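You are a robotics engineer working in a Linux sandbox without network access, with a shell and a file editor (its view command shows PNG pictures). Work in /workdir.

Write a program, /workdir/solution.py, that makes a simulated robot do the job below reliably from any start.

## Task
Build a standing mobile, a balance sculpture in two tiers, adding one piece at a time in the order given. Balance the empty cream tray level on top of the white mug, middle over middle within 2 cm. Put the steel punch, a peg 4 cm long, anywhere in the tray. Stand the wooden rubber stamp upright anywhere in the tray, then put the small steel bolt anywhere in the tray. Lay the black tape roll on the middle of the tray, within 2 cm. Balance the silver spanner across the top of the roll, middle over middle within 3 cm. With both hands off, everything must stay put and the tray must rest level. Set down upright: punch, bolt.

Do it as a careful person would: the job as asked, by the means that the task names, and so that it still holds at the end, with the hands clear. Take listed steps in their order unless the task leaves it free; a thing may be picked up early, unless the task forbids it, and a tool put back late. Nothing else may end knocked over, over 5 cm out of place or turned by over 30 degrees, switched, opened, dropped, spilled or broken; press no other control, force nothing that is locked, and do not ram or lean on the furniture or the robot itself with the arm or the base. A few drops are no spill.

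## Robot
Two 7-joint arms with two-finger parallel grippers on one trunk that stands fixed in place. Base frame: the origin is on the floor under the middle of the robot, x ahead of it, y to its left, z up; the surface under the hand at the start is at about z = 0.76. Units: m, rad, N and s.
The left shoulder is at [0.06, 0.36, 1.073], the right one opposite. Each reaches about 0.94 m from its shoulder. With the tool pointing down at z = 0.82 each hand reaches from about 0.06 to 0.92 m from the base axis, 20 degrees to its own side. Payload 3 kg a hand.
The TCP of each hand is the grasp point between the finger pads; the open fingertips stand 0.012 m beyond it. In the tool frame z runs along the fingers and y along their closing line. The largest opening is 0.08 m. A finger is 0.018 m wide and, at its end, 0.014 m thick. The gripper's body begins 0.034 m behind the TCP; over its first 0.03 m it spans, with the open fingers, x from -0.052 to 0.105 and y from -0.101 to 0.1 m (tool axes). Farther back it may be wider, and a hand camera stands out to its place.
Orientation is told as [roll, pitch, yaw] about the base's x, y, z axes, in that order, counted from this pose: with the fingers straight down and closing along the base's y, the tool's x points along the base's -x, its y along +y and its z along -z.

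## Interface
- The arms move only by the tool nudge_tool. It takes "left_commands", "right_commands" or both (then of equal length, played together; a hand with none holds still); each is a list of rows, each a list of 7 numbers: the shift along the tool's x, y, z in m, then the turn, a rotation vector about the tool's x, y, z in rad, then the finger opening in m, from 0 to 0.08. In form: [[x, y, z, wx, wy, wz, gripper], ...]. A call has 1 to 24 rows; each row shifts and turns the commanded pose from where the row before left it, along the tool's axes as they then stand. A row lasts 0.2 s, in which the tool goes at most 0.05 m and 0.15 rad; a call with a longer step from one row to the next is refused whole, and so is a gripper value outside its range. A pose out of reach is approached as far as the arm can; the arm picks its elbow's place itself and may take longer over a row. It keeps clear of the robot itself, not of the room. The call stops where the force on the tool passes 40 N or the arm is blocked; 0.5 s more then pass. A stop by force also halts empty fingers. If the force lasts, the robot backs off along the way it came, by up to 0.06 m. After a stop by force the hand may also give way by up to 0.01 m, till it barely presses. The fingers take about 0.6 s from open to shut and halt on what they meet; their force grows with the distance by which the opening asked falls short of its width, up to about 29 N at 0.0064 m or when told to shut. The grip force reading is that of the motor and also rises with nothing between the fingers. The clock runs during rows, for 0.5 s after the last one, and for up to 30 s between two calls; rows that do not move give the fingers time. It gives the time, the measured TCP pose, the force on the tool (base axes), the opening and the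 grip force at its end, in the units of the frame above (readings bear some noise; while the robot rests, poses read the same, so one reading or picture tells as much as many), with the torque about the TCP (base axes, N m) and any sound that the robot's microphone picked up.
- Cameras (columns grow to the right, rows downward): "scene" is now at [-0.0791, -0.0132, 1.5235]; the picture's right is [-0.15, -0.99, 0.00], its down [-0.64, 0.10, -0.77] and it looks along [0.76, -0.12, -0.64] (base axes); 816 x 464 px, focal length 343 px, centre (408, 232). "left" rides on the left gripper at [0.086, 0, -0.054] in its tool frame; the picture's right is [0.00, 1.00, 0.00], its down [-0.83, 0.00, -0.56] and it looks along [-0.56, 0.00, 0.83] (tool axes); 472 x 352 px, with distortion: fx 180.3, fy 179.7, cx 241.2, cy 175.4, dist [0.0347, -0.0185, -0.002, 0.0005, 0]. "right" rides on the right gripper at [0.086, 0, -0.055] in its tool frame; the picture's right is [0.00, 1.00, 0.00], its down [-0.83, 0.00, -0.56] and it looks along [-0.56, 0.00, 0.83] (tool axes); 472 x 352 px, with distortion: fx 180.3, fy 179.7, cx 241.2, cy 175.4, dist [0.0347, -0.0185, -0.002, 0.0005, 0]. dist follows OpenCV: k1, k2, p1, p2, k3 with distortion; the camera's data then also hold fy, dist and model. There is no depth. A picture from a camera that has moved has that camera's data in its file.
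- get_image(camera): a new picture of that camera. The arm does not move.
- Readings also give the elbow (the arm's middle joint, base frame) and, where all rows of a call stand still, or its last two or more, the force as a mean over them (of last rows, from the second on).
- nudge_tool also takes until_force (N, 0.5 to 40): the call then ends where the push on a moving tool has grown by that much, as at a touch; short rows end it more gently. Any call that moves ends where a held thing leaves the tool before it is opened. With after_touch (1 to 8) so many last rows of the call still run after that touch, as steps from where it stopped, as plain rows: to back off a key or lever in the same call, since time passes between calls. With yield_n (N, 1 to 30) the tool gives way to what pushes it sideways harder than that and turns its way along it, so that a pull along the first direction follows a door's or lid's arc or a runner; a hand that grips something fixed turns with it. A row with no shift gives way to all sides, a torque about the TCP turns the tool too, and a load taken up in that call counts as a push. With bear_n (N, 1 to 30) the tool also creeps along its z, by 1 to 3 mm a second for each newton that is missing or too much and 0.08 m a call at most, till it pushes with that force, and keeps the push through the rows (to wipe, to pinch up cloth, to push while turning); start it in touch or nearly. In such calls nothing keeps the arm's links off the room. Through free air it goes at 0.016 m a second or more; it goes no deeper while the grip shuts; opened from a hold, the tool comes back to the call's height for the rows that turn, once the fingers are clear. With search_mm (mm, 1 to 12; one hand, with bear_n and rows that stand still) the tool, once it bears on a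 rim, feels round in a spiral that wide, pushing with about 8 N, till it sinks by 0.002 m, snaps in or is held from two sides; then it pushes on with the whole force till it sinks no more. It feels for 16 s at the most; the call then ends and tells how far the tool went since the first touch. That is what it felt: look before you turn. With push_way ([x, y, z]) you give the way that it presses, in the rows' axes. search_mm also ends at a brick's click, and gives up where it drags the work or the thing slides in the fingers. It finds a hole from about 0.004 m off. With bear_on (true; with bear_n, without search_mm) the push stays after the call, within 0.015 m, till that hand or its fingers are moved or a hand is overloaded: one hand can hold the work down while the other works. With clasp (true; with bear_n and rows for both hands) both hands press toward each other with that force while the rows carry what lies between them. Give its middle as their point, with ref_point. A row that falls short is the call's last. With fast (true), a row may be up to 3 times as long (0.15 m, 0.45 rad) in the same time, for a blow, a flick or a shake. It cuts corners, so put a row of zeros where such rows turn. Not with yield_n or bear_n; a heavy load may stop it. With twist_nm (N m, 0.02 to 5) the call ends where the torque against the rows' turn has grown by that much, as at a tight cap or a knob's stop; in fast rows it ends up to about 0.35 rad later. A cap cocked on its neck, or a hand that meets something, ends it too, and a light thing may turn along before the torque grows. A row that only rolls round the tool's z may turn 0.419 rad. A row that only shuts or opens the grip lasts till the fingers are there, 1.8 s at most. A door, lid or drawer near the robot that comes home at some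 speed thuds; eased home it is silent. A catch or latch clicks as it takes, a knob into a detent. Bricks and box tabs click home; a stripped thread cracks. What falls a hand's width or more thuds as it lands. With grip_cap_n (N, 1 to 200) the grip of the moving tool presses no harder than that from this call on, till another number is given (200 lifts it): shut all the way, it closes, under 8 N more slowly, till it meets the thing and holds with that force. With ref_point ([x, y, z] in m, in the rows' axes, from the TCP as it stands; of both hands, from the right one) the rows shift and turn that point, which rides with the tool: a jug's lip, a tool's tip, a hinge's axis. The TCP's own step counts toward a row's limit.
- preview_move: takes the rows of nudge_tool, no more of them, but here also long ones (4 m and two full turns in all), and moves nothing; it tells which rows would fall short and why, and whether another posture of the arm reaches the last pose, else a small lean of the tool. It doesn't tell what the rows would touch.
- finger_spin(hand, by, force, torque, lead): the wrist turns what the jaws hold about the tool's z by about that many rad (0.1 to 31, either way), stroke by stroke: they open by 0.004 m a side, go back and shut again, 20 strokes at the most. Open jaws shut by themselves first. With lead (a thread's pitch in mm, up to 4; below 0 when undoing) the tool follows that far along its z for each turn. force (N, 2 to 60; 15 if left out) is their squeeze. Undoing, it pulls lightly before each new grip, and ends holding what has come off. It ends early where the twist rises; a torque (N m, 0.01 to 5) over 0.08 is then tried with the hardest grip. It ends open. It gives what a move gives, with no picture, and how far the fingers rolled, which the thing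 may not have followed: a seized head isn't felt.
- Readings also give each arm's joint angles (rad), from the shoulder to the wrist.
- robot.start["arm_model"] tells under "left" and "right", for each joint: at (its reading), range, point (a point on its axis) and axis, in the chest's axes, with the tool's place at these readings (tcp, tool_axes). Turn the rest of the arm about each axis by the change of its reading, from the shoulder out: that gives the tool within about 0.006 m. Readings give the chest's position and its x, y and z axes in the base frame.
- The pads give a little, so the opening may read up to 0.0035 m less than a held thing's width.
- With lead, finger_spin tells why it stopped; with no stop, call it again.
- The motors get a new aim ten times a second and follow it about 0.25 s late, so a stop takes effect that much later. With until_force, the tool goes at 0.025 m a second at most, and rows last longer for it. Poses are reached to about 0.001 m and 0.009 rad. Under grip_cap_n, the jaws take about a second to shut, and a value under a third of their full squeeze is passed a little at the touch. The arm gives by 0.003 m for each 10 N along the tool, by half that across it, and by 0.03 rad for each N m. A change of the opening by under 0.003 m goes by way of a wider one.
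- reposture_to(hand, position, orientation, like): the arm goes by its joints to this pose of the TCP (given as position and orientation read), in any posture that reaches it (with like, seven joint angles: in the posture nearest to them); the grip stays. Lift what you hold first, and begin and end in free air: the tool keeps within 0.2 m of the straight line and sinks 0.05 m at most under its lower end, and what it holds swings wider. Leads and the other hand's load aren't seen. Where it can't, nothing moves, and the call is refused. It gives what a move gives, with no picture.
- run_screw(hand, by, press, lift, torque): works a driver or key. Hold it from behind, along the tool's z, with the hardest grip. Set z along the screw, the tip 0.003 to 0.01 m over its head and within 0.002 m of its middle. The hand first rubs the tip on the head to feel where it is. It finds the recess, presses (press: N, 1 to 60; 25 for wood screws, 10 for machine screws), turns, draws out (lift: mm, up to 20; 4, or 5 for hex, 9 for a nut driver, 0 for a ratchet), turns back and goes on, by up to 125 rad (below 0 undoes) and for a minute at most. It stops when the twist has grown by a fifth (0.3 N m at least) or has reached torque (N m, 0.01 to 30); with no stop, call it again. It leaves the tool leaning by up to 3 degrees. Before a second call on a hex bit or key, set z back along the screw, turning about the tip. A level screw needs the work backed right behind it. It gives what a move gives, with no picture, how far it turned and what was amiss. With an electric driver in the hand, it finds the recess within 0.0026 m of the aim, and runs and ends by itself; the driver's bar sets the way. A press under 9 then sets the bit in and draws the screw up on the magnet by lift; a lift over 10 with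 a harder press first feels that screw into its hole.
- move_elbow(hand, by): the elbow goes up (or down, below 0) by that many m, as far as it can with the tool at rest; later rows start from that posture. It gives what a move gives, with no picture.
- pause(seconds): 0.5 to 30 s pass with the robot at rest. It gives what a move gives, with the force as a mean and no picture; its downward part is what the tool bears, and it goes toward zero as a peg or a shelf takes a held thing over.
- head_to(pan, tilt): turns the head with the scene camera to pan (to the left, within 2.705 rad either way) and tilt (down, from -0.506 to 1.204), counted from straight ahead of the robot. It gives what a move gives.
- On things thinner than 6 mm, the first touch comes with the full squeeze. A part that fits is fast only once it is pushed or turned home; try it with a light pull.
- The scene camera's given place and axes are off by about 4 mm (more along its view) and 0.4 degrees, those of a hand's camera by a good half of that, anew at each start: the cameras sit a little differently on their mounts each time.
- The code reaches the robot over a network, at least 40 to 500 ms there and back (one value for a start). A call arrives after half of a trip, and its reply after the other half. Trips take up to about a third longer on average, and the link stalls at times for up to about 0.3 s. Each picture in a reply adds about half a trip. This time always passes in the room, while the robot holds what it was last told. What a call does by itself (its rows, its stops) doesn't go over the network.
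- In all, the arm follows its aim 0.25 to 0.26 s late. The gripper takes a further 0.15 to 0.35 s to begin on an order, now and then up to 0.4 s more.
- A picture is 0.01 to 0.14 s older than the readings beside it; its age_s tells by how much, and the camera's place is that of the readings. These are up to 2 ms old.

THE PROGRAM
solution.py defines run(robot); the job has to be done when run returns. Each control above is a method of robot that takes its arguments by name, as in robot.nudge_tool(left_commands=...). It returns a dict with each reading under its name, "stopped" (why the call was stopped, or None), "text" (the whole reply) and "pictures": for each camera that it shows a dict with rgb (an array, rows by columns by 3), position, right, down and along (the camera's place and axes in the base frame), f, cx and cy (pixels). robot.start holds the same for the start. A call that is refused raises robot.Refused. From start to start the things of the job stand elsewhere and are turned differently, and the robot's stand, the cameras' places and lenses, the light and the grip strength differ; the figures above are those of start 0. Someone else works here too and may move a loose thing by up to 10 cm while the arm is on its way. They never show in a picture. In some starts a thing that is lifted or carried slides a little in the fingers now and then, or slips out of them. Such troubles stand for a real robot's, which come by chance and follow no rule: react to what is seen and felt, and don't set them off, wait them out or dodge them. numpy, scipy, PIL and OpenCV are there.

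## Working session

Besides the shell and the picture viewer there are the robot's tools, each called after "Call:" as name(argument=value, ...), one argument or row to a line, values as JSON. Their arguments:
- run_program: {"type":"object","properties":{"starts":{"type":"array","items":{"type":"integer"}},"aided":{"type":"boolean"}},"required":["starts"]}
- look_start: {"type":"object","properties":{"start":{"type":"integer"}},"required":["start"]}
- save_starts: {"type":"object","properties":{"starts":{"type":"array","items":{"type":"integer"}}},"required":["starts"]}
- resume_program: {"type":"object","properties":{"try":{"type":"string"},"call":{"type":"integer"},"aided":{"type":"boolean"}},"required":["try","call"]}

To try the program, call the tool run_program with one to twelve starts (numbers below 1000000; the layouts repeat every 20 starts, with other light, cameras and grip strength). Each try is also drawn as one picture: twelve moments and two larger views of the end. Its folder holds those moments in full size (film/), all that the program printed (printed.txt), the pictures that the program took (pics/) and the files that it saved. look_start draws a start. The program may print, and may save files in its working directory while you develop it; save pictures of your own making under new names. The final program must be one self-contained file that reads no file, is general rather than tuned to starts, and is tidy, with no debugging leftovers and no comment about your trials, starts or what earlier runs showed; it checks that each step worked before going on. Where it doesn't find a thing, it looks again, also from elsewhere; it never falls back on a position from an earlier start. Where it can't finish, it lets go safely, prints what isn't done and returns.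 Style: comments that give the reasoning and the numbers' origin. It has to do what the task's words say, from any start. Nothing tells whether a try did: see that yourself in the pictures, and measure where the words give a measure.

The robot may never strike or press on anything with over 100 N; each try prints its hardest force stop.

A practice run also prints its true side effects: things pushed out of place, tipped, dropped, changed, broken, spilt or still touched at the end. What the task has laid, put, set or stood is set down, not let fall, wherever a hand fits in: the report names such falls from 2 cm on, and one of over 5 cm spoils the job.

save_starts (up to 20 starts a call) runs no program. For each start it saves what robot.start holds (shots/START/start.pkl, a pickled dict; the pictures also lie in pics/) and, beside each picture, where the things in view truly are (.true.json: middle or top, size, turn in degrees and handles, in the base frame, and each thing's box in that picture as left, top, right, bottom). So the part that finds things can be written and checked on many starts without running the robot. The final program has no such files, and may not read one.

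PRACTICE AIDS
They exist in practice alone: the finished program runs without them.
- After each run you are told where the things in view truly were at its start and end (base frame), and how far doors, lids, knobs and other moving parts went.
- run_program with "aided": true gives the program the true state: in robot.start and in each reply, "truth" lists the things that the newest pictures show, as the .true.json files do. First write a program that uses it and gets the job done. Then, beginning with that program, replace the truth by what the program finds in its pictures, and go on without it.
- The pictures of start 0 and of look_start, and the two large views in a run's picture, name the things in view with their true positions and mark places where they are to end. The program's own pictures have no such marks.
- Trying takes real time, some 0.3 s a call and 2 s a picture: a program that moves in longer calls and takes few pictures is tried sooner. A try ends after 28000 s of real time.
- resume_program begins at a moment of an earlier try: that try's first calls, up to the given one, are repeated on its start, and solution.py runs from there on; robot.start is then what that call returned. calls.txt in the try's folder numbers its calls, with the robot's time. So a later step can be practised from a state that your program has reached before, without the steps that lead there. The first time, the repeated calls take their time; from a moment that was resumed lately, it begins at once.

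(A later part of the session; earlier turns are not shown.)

View /workdir/view/m0.png

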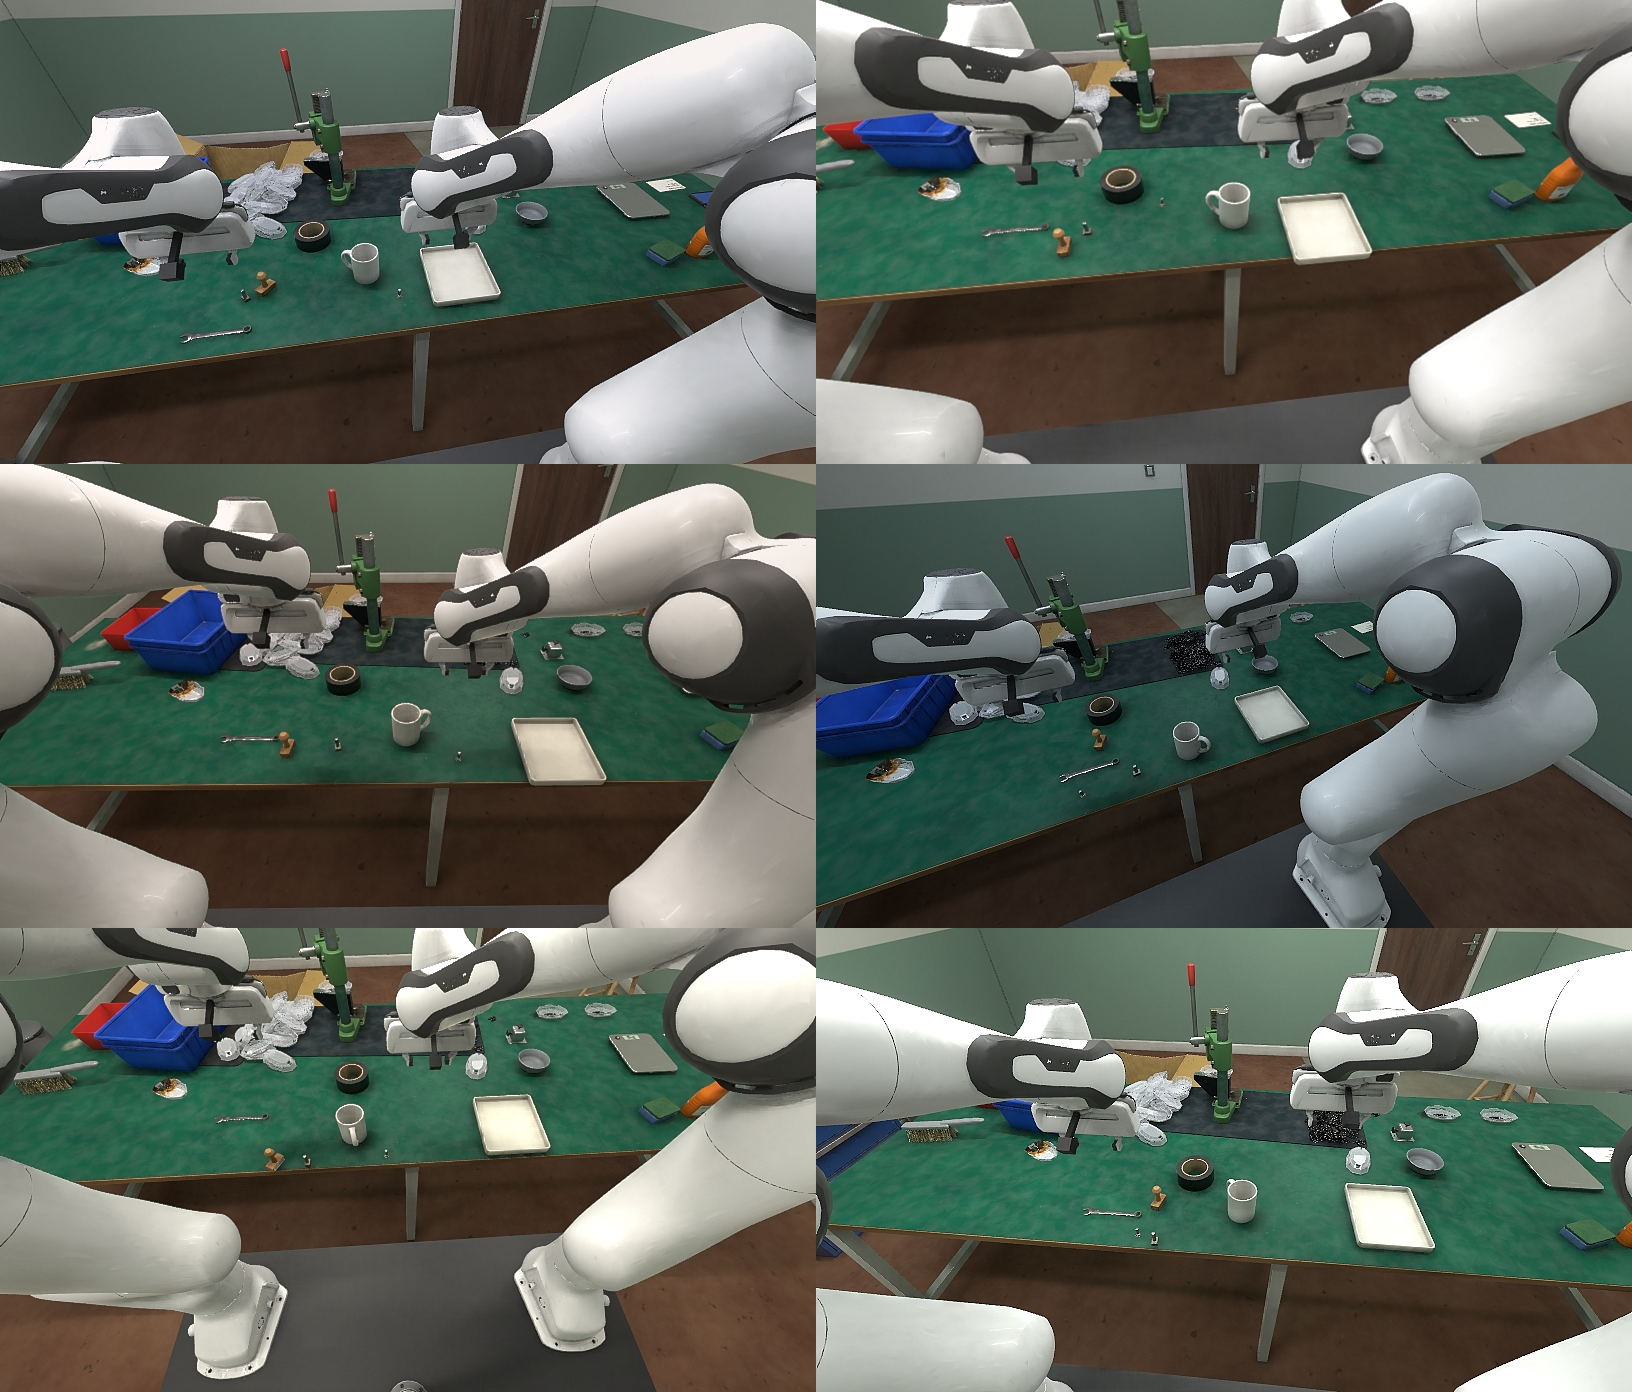

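View /workdir/view/m1.png

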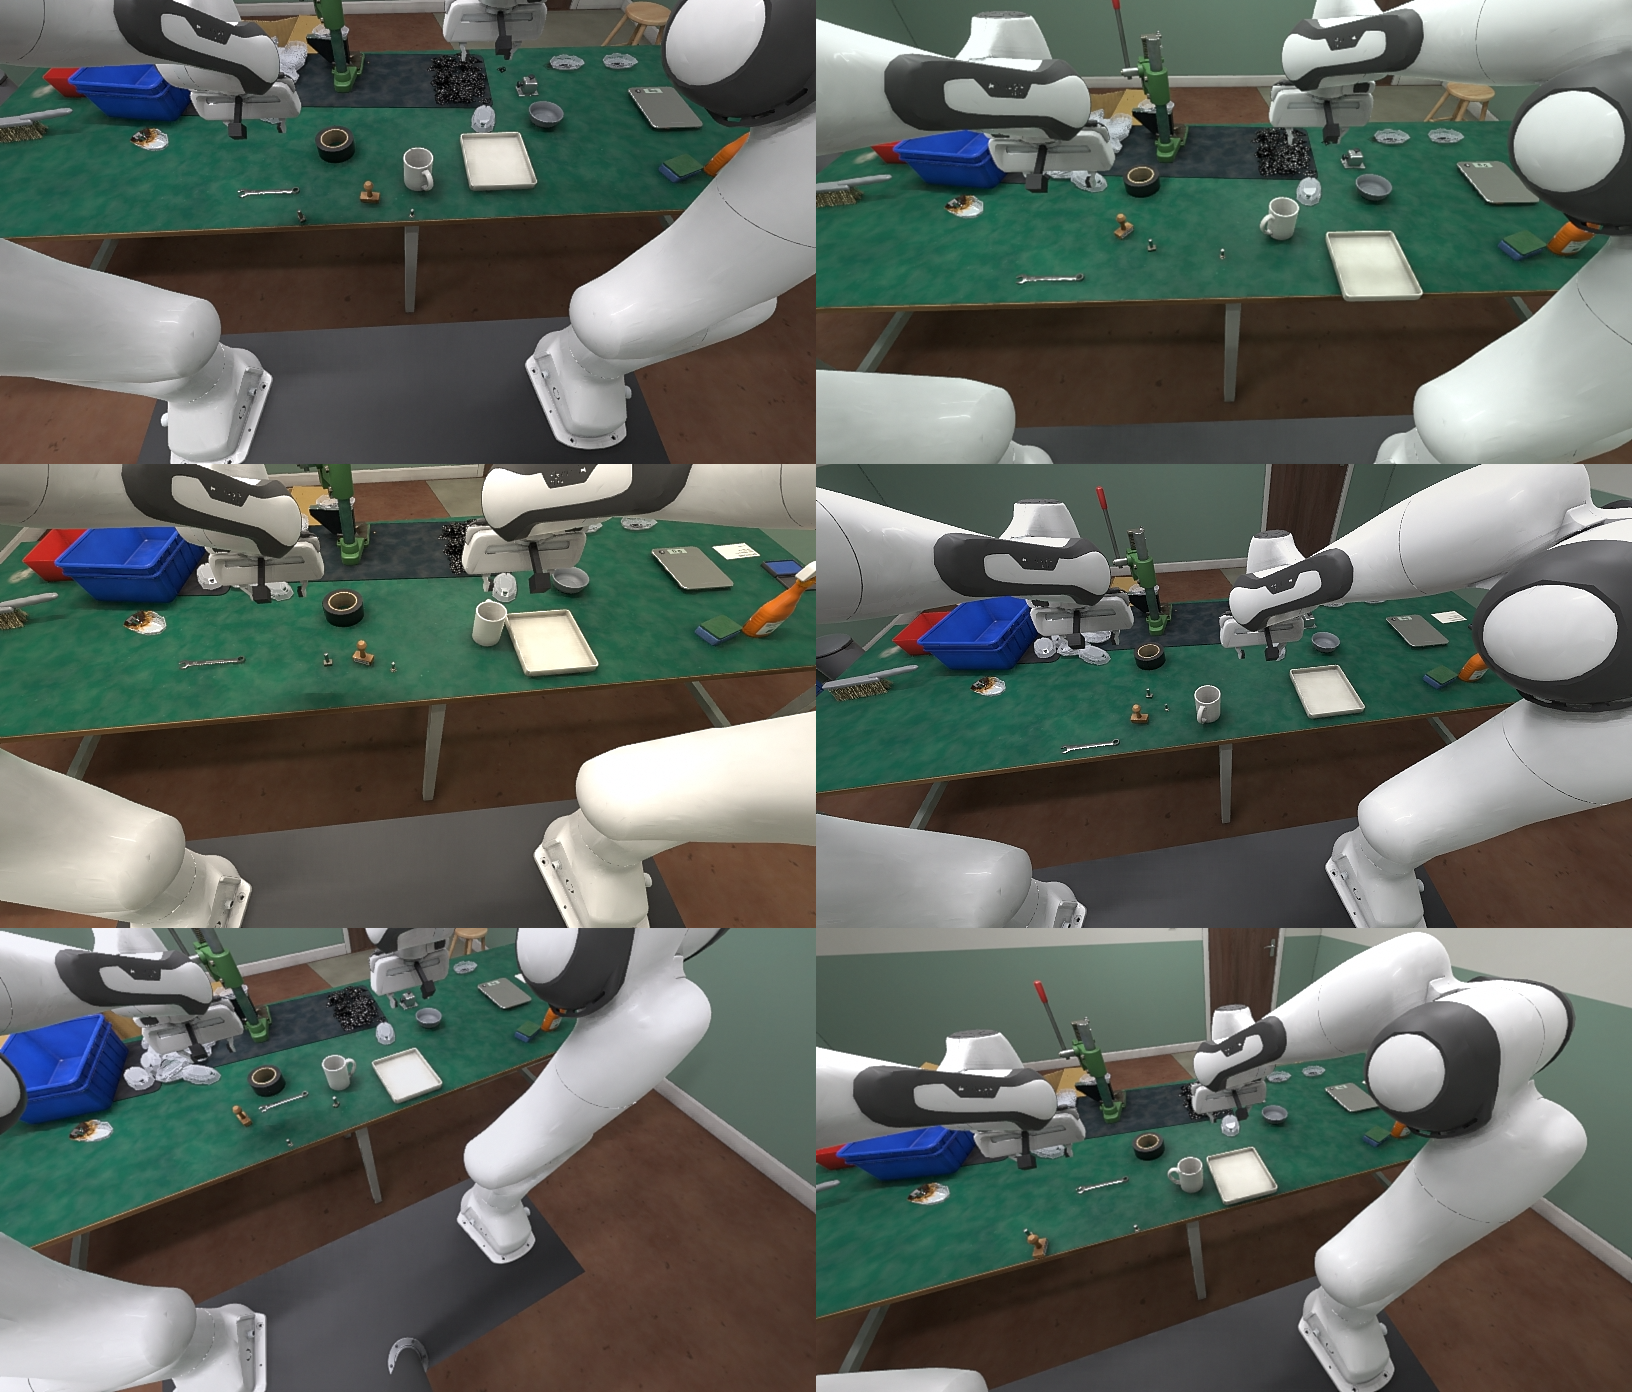

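View /workdir/view/m2.png

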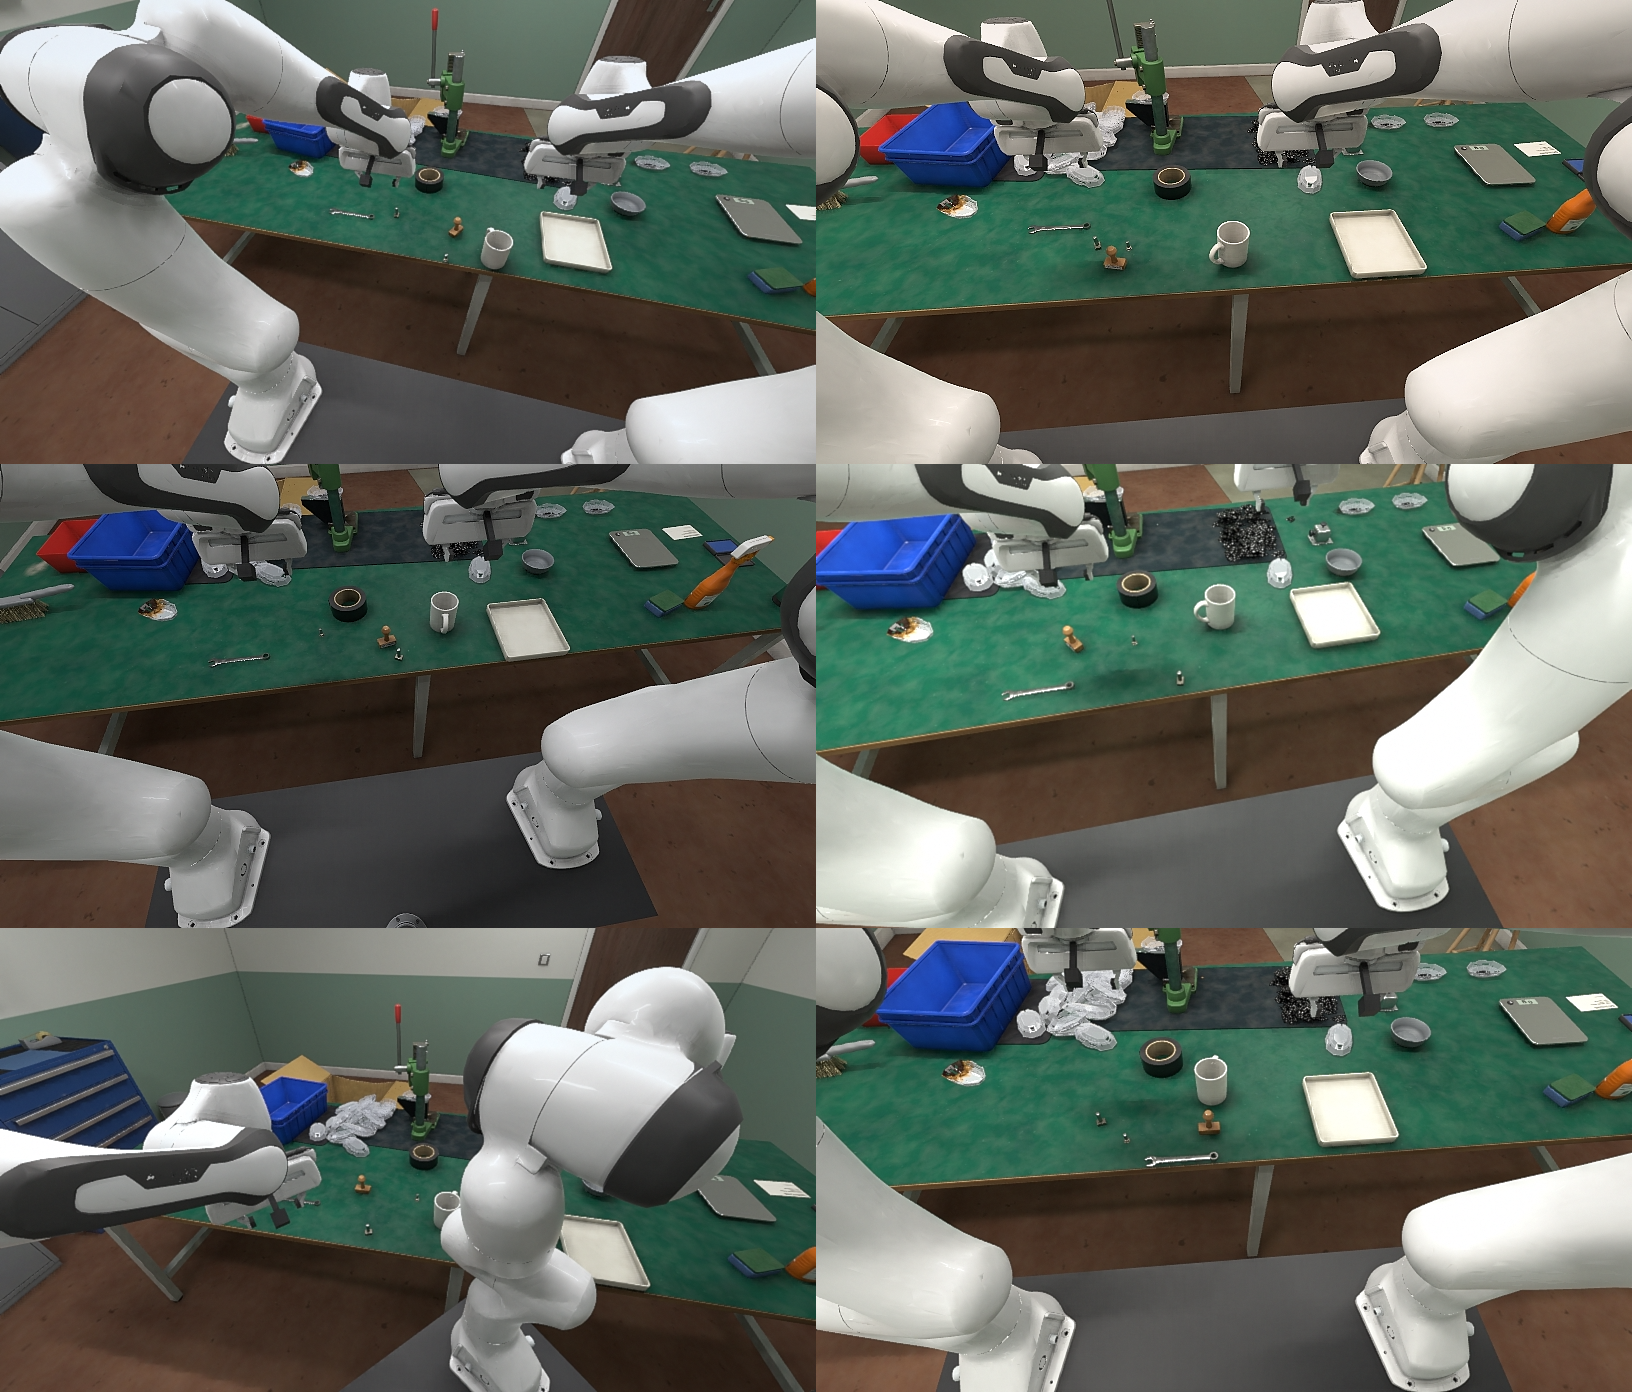

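```bash
cd /workdir; cat > solution.py <<'EOF'
import numpy as np, time, pickle
from scipy.spatial.transform import Rotation as Rot
R0=np.diag([-1.,1,-1])
def pose(r,h):
    return np.array(r[h+'_position']), Rot.from_euler('xyz',r[h+'_orientation']).as_matrix()@R0
def run(robot):
    last=[robot.start]
    T={t['name']:t for t in robot.start['truth'] if 'centre' in t}
    cmd={h:pose(robot.start,h) for h in('left','right')}
    def move(h,p,yaw,g=0.08,pitch=0,**kw):
        p0,Ra=cmd[h]
        Rb=Rot.from_euler('xyz',[0,pitch,yaw]).as_matrix()@R0
        rv=Rot.from_matrix(Ra.T@Rb).as_rotvec()
        n=int(max(1,np.ceil(np.linalg.norm(p-p0)/0.045),np.ceil(np.linalg.norm(rv)/0.14)))
        rows=[];R=Ra
        for i in range(n):
            rows.append(list(R.T@(p-p0)/n)+list(rv/n)+[g]); R=R@Rot.from_rotvec(rv/n).as_matrix()
        t=time.time()
        r=robot.nudge_tool(**{h+'_commands':[[float(x) for x in w] for w in rows]},**kw)
        cmd[h]=(np.array(p),Rb)
        print('move',h,np.round(p,4),round(yaw,3),r[h+'_position'],r[h+'_orientation'],r['stopped'],list(r.get('pictures',{})),round(time.time()-t,2),r['time'])
        last[0]=r
        return r
    r=move('left',np.array([0.5,0.3,1.0]),0)
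    print(r['text']); print(list(r))
    pv=robot.preview_move(left_commands=[[-0.5,0,0.1,0,0,0,0.08]])
    print(pv)
    for n,zs in (('spare punch',(0.89,0.84)),('rubber stamp',(0.89,)),('spanner',(0.86,0.81)),('duct tape',(0.9,))):
        c=np.array(T[n]['centre'])
        for z in zs:
            move('left',np.array([c[0],c[1],0.92]),0)
            move('left',np.array([c[0]+(0.02 if n!='duct tape' else -0.02),c[1],z]),0)
            t=time.time();r=robot.get_image(camera='left');print(n,z,time.time()-t,list(r))
        move('left',np.array([c[0],c[1],0.92]),0)
    move('left',np.array([0.45,0.4,1.05]),0)
    for n,zs in (('cover bolt',(0.88,0.81)),('mug',(0.93,)),('sample tray',(0.93,))):
        c=np.array(T[n]['centre'])
        for z in zs:
            move('right',np.array([c[0],c[1],0.95]),0)
            move('right',np.array([c[0]-(0.0 if n!='cover bolt' else 0.0),c[1],z]),0)
            r=robot.get_image(camera='right')
        move('right',np.array([c[0],c[1],0.95]),0)
    r=robot.pause(seconds=5);print(r['text'])
    r=robot.pause(seconds=5);print(r['text'])
    r=robot.head_to(pan=0,tilt=0.85);print(r['text'],list(r.get('pictures',{})))
EOF
```

```text
(no output)
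```

Call:
run_program(
  starts=[0],
  aided=true,
)

```text
start 0: the program ran to its end; ended at 57 s after 43 calls; force stops 1, the hardest at 40 N; side effects: none; picture: runs/002_start0/film.png
truly, at the start (base frame, m): sample tray middle [0.605, -0.278, 0.772], turned 90.0 degrees; mug middle [0.655, 0.006, 0.807], turned 63.0 degrees; spare punch middle [0.61, 0.329, 0.78], turned 40.0 degrees; sample tray top [0.605, -0.278, 0.764], turned 90.0 degrees; rubber stamp middle [0.635, 0.277, 0.795], turned 139.0 degrees; cover bolt middle [0.553, -0.096, 0.773], turned 37.0 degrees; duct tape middle [0.833, 0.154, 0.784], turned -178.0 degrees; spanner middle [0.503, 0.381, 0.764], turned 90.0 degrees
truly, at the end (base frame, m): sample tray middle [0.605, -0.278, 0.772], turned 90.0 degrees; mug middle [0.655, 0.006, 0.807], turned 63.0 degrees; spare punch middle [0.61, 0.329, 0.78], turned 40.0 degrees; sample tray top [0.605, -0.278, 0.764], turned 90.0 degrees; rubber stamp middle [0.635, 0.277, 0.795], turned 138.0 degrees; cover bolt middle [0.553, -0.096, 0.773], turned 37.0 degrees; duct tape middle [0.833, 0.154, 0.784], turned -178.0 degrees; spanner middle [0.503, 0.381, 0.764], turned 90.0 degrees; mouse shell middle [0.84, -0.411, 0.774], turned -17.0 degrees; button insert middle [0.946, -0.353, 0.798], turned 172.0 degrees; button insert middle [0.949, -0.359, 0.792], turned 161.0 degrees; button insert middle [0.948, -0.338, 0.773], turned -106.0 degrees; button insert middle [0.956, -0.304, 0.78], turned 133.0 degrees; button insert middle [0.951, -0.276, 0.768], turned -2.0 degrees; button insert middle [0.959, -0.308, 0.775], turned 56.0 degrees; button insert middle [0.958, -0.374, 0.787], turned -24.0 degrees
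0.47 44.4
time: 50.1
left_position: [0.4543, 0.4022, 1.0549]
left_orientation: [-0.002, 0.007, 0.0]
left_ft_force: [-0.6, 0.3, -0.4]
left_mean force: [0.09, 0.04, -0.07]
left_moment: [0.02, -0.01, -0.01]
left_finger_gap: 0.0801
left_grip_force: 0.1
left_joint angles: [-0.047, -0.442, -0.058, 2.564, -0.026, 1.026, -0.086]
left_elbow: [-0.0019, 0.3628, 1.396]
right_position: [0.6049, -0.2787, 0.9514]
right_orientation: [0.0, 0.0, 0.0]
right_ft_force: [0.3, 0.4, 0.5]
right_mean force: [-0.03, 0.06, 0.05]
right_moment: [0.0, 0.05, 0.02]
right_finger_gap: 0.0801
right_grip_force: 0.0
right_joint angles: [0.07, 0.164, 0.079, 2.192, -0.017, 0.787, 0.161]
right_elbow: [0.1906, -0.3463, 1.3653]
chest position: [0.0, -0.0001, 1.073]
chest axes: [[1.0, 0.0, 0.0], [0.0, 1.0, 0.0], [0.0, 0.0, 1.0]]
head pan, tilt: [-0.154, 0.7]
stops so far: 1, the hardest at 40 N
time: 55.8
left_position: [0.4543, 0.4022, 1.0549]
left_orientation: [-0.002, 0.007, 0.0]
left_ft_force: [0.1, -0.4, 0.1]
left_mean force: [0.09, -0.15, -0.13]
left_moment: [-0.02, 0.01, 0.02]
left_finger_gap: 0.0801
left_grip_force: 0.0
left_joint angles: [-0.047, -0.442, -0.058, 2.564, -0.026, 1.026, -0.086]
left_elbow: [-0.0019, 0.3628, 1.396]
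right_position: [0.6049, -0.2787, 0.9514]
right_orientation: [0.0, 0.0, 0.0]
right_ft_force: [-0.2, -0.4, -0.1]
right_mean force: [0.01, -0.03, 0.1]
right_moment: [-0.04, -0.01, 0.0]
right_finger_gap: 0.0801
right_grip_force: 0.0
right_joint angles: [0.07, 0.164, 0.079, 2.192, -0.017, 0.787, 0.161]
right_elbow: [0.1906, -0.3463, 1.3653]
chest position: [0.0, -0.0001, 1.073]
chest axes: [[1.0, 0.0, 0.0], [0.0, 1.0, 0.0], [0.0, 0.0, 1.0]]
head pan, tilt: [-0.154, 0.7]
stops so far: 1, the hardest at 40 N
time: 57.1
left_position: [0.4543, 0.4022, 1.0549]
left_orientation: [-0.002, 0.007, 0.0]
left_ft_force: [0.6, 0.2, 0.5]
left_moment: [0.0, -0.01, -0.02]
left_finger_gap: 0.0801
left_grip_force: 0.1
left_joint angles: [-0.047, -0.442, -0.058, 2.564, -0.026, 1.026, -0.086]
left_elbow: [-0.0019, 0.3628, 1.396]
right_position: [0.6049, -0.2787, 0.9514]
right_orientation: [0.0, 0.0, 0.0]
right_ft_force: [0.0, -0.7, 0.1]
right_moment: [0.01, -0.03, 0.0]
right_finger_gap: 0.0801
right_grip_force: 0.1
right_joint angles: [0.07, 0.164, 0.079, 2.192, -0.017, 0.787, 0.161]
right_elbow: [0.1906, -0.3463, 1.3653]
chest position: [0.0, -0.0001, 1.073]
chest axes: [[1.0, 0.0, 0.0], [0.0, 1.0, 0.0], [0.0, 0.0, 1.0]]
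head pan, tilt: [0.0, 0.85]
stops so far: 1, the hardest at 40 N []
```

```bash
cd /workdir; ls runs/002_start0 runs/002_start0/pics; head -70 runs/002_start0/printed.txt | cut -c1-600; cat runs/002_start0/calls.txt | cut -c1-200 | head -20
```

```text
runs/002_start0:
calls.txt
film
film.png
pics
printed.txt
solution.py

runs/002_start0/pics:
000_left.json
000_left.png
000_right.json
000_right.png
000_scene.json
000_scene.png
005_left.json
005_left.png
009_left.json
009_left.png
014_left.json
014_left.png
018_left.json
018_left.png
022_left.json
022_left.png
027_left.json
027_left.png
033_right.json
033_right.png
037_right.json
037_right.png
041_right.json
041_right.png
046_right.json
046_right.png
move left [0.5 0.3 1. ] 0 [0.4978, 0.3002, 1.0] [0.0, 0.002, 0.0] None [] 0.8 1.1
time: 1.1
left_position: [0.4978, 0.3002, 1.0]
left_orientation: [0.0, 0.002, 0.0]
left_ft_force: [0.0, 0.1, 1.8]
left_moment: [0.03, -0.05, 0.02]
left_finger_gap: 0.0801
left_grip_force: 0.0
left_joint angles: [0.054, -0.218, 0.08, 2.512, 0.024, 0.85, 0.117]
left_elbow: [0.0695, 0.355, 1.3979]
right_position: [0.4866, -0.1961, 1.0241]
right_orientation: [0.0, -0.002, 0.002]
right_ft_force: [0.4, 0.0, 0.4]
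right_moment: [0.03, -0.02, 0.02]
right_finger_gap: 0.0801
right_grip_force: 0.1
right_joint angles: [0.244, -0.213, 0.12, 2.436, 0.031, 0.916, 0.342]
right_elbow: [0.071, -0.3493, 1.4]
left joints allow a turn about the tool's z of: [3.84, -2.094]
chest position: [-0.0005, -0.0002, 1.073]
chest axes: [[1.0, 0.0, 0.0004], [0.0, 1.0, 0.0001], [-0.0004, -0.0001, 1.0]]
head pan, tilt: [-0.154, 0.7]
['stopped', 'text', 'time', 'left_position', 'left_orientation', 'left_ft_force', 'left_moment', 'left_finger_gap', 'left_grip_force', 'left_joint angles', 'left_elbow', 'right_position', 'right_orientation', 'right_ft_force', 'right_moment', 'right_finger_gap', 'right_grip_force', 'right_joint angles', 'right_elbow', "left joints allow a turn about the tool's z of", 'chest position', 'chest axes', 'head pan, tilt', 'truth', 'pictures']
{'stopped': None, 'text': 'left hand would fall short: row 1 (row 1: the arm is stretched; short by 0.141 m and 0.0 rad; no clear posture reaches the last pose from here)', 'left hand would fall short': 'row 1 (row 1: the arm is stretched; short by 0.141 m and 0.0 rad; no clear posture reaches the last pose from here)', 'truth': [{'name': 'sample tray', 'centre': [0.605, -0.278, 0.772], 'size': [0.19, 0.22, 0.025], 'yaw': 90.0, 'tilt': 0, 'foot_top_z': [0.76, 0.785]}, {'name': 'mug', 'centre': [0.655, 0.006, 0.807], 'size': [0.116, 0.078, 0.095], 'yaw': 63.0, 'tilt': 0, 'foot_top_z': [0.76, 0.
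move left [0.61  0.329 0.92 ] 0 [0.6092, 0.3286, 0.9189] [0.0, 0.003, 0.002] None [] 0.72 2.8
move left [0.63  0.329 0.89 ] 0 [0.6289, 0.3268, 0.8882] [0.0, 0.002, 0.0] None [] 0.6 3.9
spare punch 0.89 0.9977986812591553 ['stopped', 'text', 'taken', 'truth', 'pictures']
move left [0.61  0.329 0.92 ] 0 [0.6106, 0.3272, 0.9188] [0.0, -0.002, 0.002] None [] 0.7 5.4
move left [0.63  0.329 0.84 ] 0 [0.6309, 0.3286, 0.842] [-0.005, 0.01, -0.002] stopped in row 2 (left hand): the force on the tool passed its limit at 40 N (the readings are from after the stop); the commanded pose is now the measured one [] 0.67 6.9
spare punch 0.84 0.8992571830749512 ['stopped', 'text', 'taken', 'truth', 'pictures']
move left [0.61  0.329 0.92 ] 0 [0.6119, 0.3268, 0.9193] [-0.004, 0.009, 0.0] None [] 0.83 8.3
move left [0.635 0.277 0.92 ] 0 [0.6364, 0.2767, 0.9216] [0.0, 0.012, 0.0] None [] 0.67 9.5
move left [0.655 0.277 0.89 ] 0 [0.6552, 0.2766, 0.8903] [-0.002, 0.012, 0.0] None [] 0.72 10.6
rubber stamp 0.89 0.8349955081939697 ['stopped', 'text', 'taken', 'truth', 'pictures']
move left [0.635 0.277 0.92 ] 0 [0.6342, 0.275, 0.9217] [-0.003, 0.009, 0.0] None [] 0.68 12.0
move left [0.503 0.381 0.92 ] 0 [0.5075, 0.383, 0.9219] [-0.005, 0.007, 0.0] None [] 0.82 13.5
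move left [0.523 0.381 0.86 ] 0 [0.5246, 0.3833, 0.8624] [-0.003, 0.012, 0.0] None [] 0.59 14.6
spanner 0.86 0.7573378086090088 ['stopped', 'text', 'taken', 'truth', 'pictures']
move left [0.503 0.381 0.92 ] 0 [0.5019, 0.384, 0.923] [-0.002, 0.005, 0.0] None [] 0.58 16.2
move left [0.523 0.381 0.81 ] 0 [0.5222, 0.3814, 0.8131] [-0.003, 0.009, 0.0] None [] 0.68 17.5
spanner 0.81 0.6630978584289551 ['stopped', 'text', 'taken', 'truth', 'pictures']
move left [0.503 0.381 0.92 ] 0 [0.5036, 0.3809, 0.9239] [-0.002, 0.006, 0.0] None [] 0.73 19.2
move left [0.833 0.154 0.92 ] 0 [0.8328, 0.1555, 0.9236] [-0.002, 0.007, 0.0] None [] 1.07 22.0
move left [0.813 0.154 0.9  ] 0 [0.8121, 0.1567, 0.9022] [-0.002, 0.005, 0.0] None [] 0.51 23.0
duct tape 0.9 0.7866761684417725 ['stopped', 'text', 'taken', 'truth', 'pictures']
move left [0.833 0.154 0.92 ] 0 [0.8326, 0.1577, 0.9213] [-0.003, 0.007, 0.0] None [] 0.54 24.4
move left [0.45 0.4  1.05] 0 [0.454, 0.4022, 1.0553] [-0.002, 0.007, 0.0] None [] 1.88 28.3
move right [ 0.553 -0.096  0.95 ] 0 [0.5528, -0.0978, 0.9508] [-0.002, 0.003, 0.0] None [] 1.07 30.0
move right [ 0.553 -0.096  0.88 ] 0 [0.5524, -0.0956, 0.8816] [0.0, 0.0, 0.002] None [] 0.71 31.1
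move right [ 0.553 -0.096  0.95 ] 0 [0.5535, -0.0965, 0.9489] [0.0, 0.0, 0.0] None [] 0.69 32.6
move right [ 0.553 -0.096  0.81 ] 0 [0.552, -0.0951, 0.81] [0.0, 0.0, 0.0] None [] 0.64 34.2
move right [ 0.553 -0.096  0.95 ] 0 [0.5538, -0.0994, 0.9478] [0.0, 0.0, 0.0] None [] 0.66 36.1
move right [0.655 0.006 0.95 ] 0 [0.6545, 0.0022, 0.9518] [-0.002, 0.004, 0.0] None [] 0.69 37.7
move right [0.655 0.006 0.93 ] 0 [0.6552, 0.0032, 0.9319] [0.0, 0.0, 0.0] None [] 0.48 38.8
move right [0.655 0.006 0.95 ] 0 [0.6536, 0.0041, 0.9509] [0.0, 0.0, 0.0] None [] 0.47 40.1
move right [ 0.605 -0.278  0.95 ] 0 [0.6042, -0.2808, 0.9517] [0.003, -0.002, 0.002] None [] 0.91 42.2
move right [ 0.605 -0.278  0.93 ] 0 [0.6048, -0.2795, 0.9324] [0.0, 0.0, 0.0] None [] 0.42 43.1
move right [ 0.605 -0.278  0.95 ] 0 [0.6048, -0.2787, 0.951] [0.0, 0.0, 0.0] None [] 0.47 44.4
time: 50.1
left_position: [0.4543, 0.4022, 1.0549]
left_orientation: [-0.002, 0.007, 0.0]
left_ft_force: [-0.6, 0.3, -0.4]
left_mean force: [0.09, 0.04, -0.07]
left_moment: [0.02, -0.01, -0.01]
left_finger_gap: 0.0801
left_grip_force: 0.1
left_joint angles: [-0.047, -0.442, -0.058, 2.564, -0.026, 1.026, -0.086]
left_elbow: [-0.0019, 0.3628, 1.396]
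right_position: [0.6049, -0.2787, 0.9514]
right_orientation: [0.0, 0.0, 0.0]
1 1.1 s nudge_tool
2 1.3 s preview_move
3 2.8 s nudge_tool
4 3.9 s nudge_tool
5 4.2 s get_image
6 5.4 s nudge_tool
7 6.9 s nudge_tool
8 7.1 s get_image
9 8.3 s nudge_tool
10 9.5 s nudge_tool
11 10.6 s nudge_tool
12 10.8 s get_image
13 12.0 s nudge_tool
14 13.5 s nudge_tool
15 14.6 s nudge_tool
16 14.8 s get_image
17 16.2 s nudge_tool
18 17.5 s nudge_tool
19 17.8 s get_image
20 19.2 s nudge_tool
```

```bash
cd /workdir; cat > dev/mont.py <<'EOF'
import sys,cv2,numpy as np
def mont(files,out,cols=2,scale=2,label=True):
    ims=[]
    for f in files:
        im=cv2.imread(f) if isinstance(f,str) else f
        im=cv2.resize(im,None,fx=scale,fy=scale,interpolation=cv2.INTER_CUBIC)
        if label and isinstance(f,str): cv2.putText(im,'/'.join(f.split('/')[-3::2]),(5,15),0,0.5,(0,255,255),1)
        ims.append(im)
    H=max(i.shape[0] for i in ims);W=max(i.shape[1] for i in ims)
    ims=[np.pad(i,((0,H-i.shape[0]),(0,W-i.shape[1]),(0,0))) for i in ims]
    while len(ims)%cols: ims.append(ims[0]*0)
    cv2.imwrite(out,np.vstack([np.hstack(ims[k:k+cols]) for k in range(0,len(ims),cols)]))
if __name__=='__main__':
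    mont(sys.argv[4:],sys.argv[1],int(sys.argv[2]),float(sys.argv[3]))
EOF
P=runs/002_start0/pics; python3 dev/mont.py view/a.png 2 2 $P/005_left.png $P/009_left.png $P/022_left.png $P/027_left.png;  python3 dev/mont.py view/b.png 2 2 $P/033_right.png $P/037_right.png $P/041_right.png $P/046_right.png
```

```text
(no output)
```

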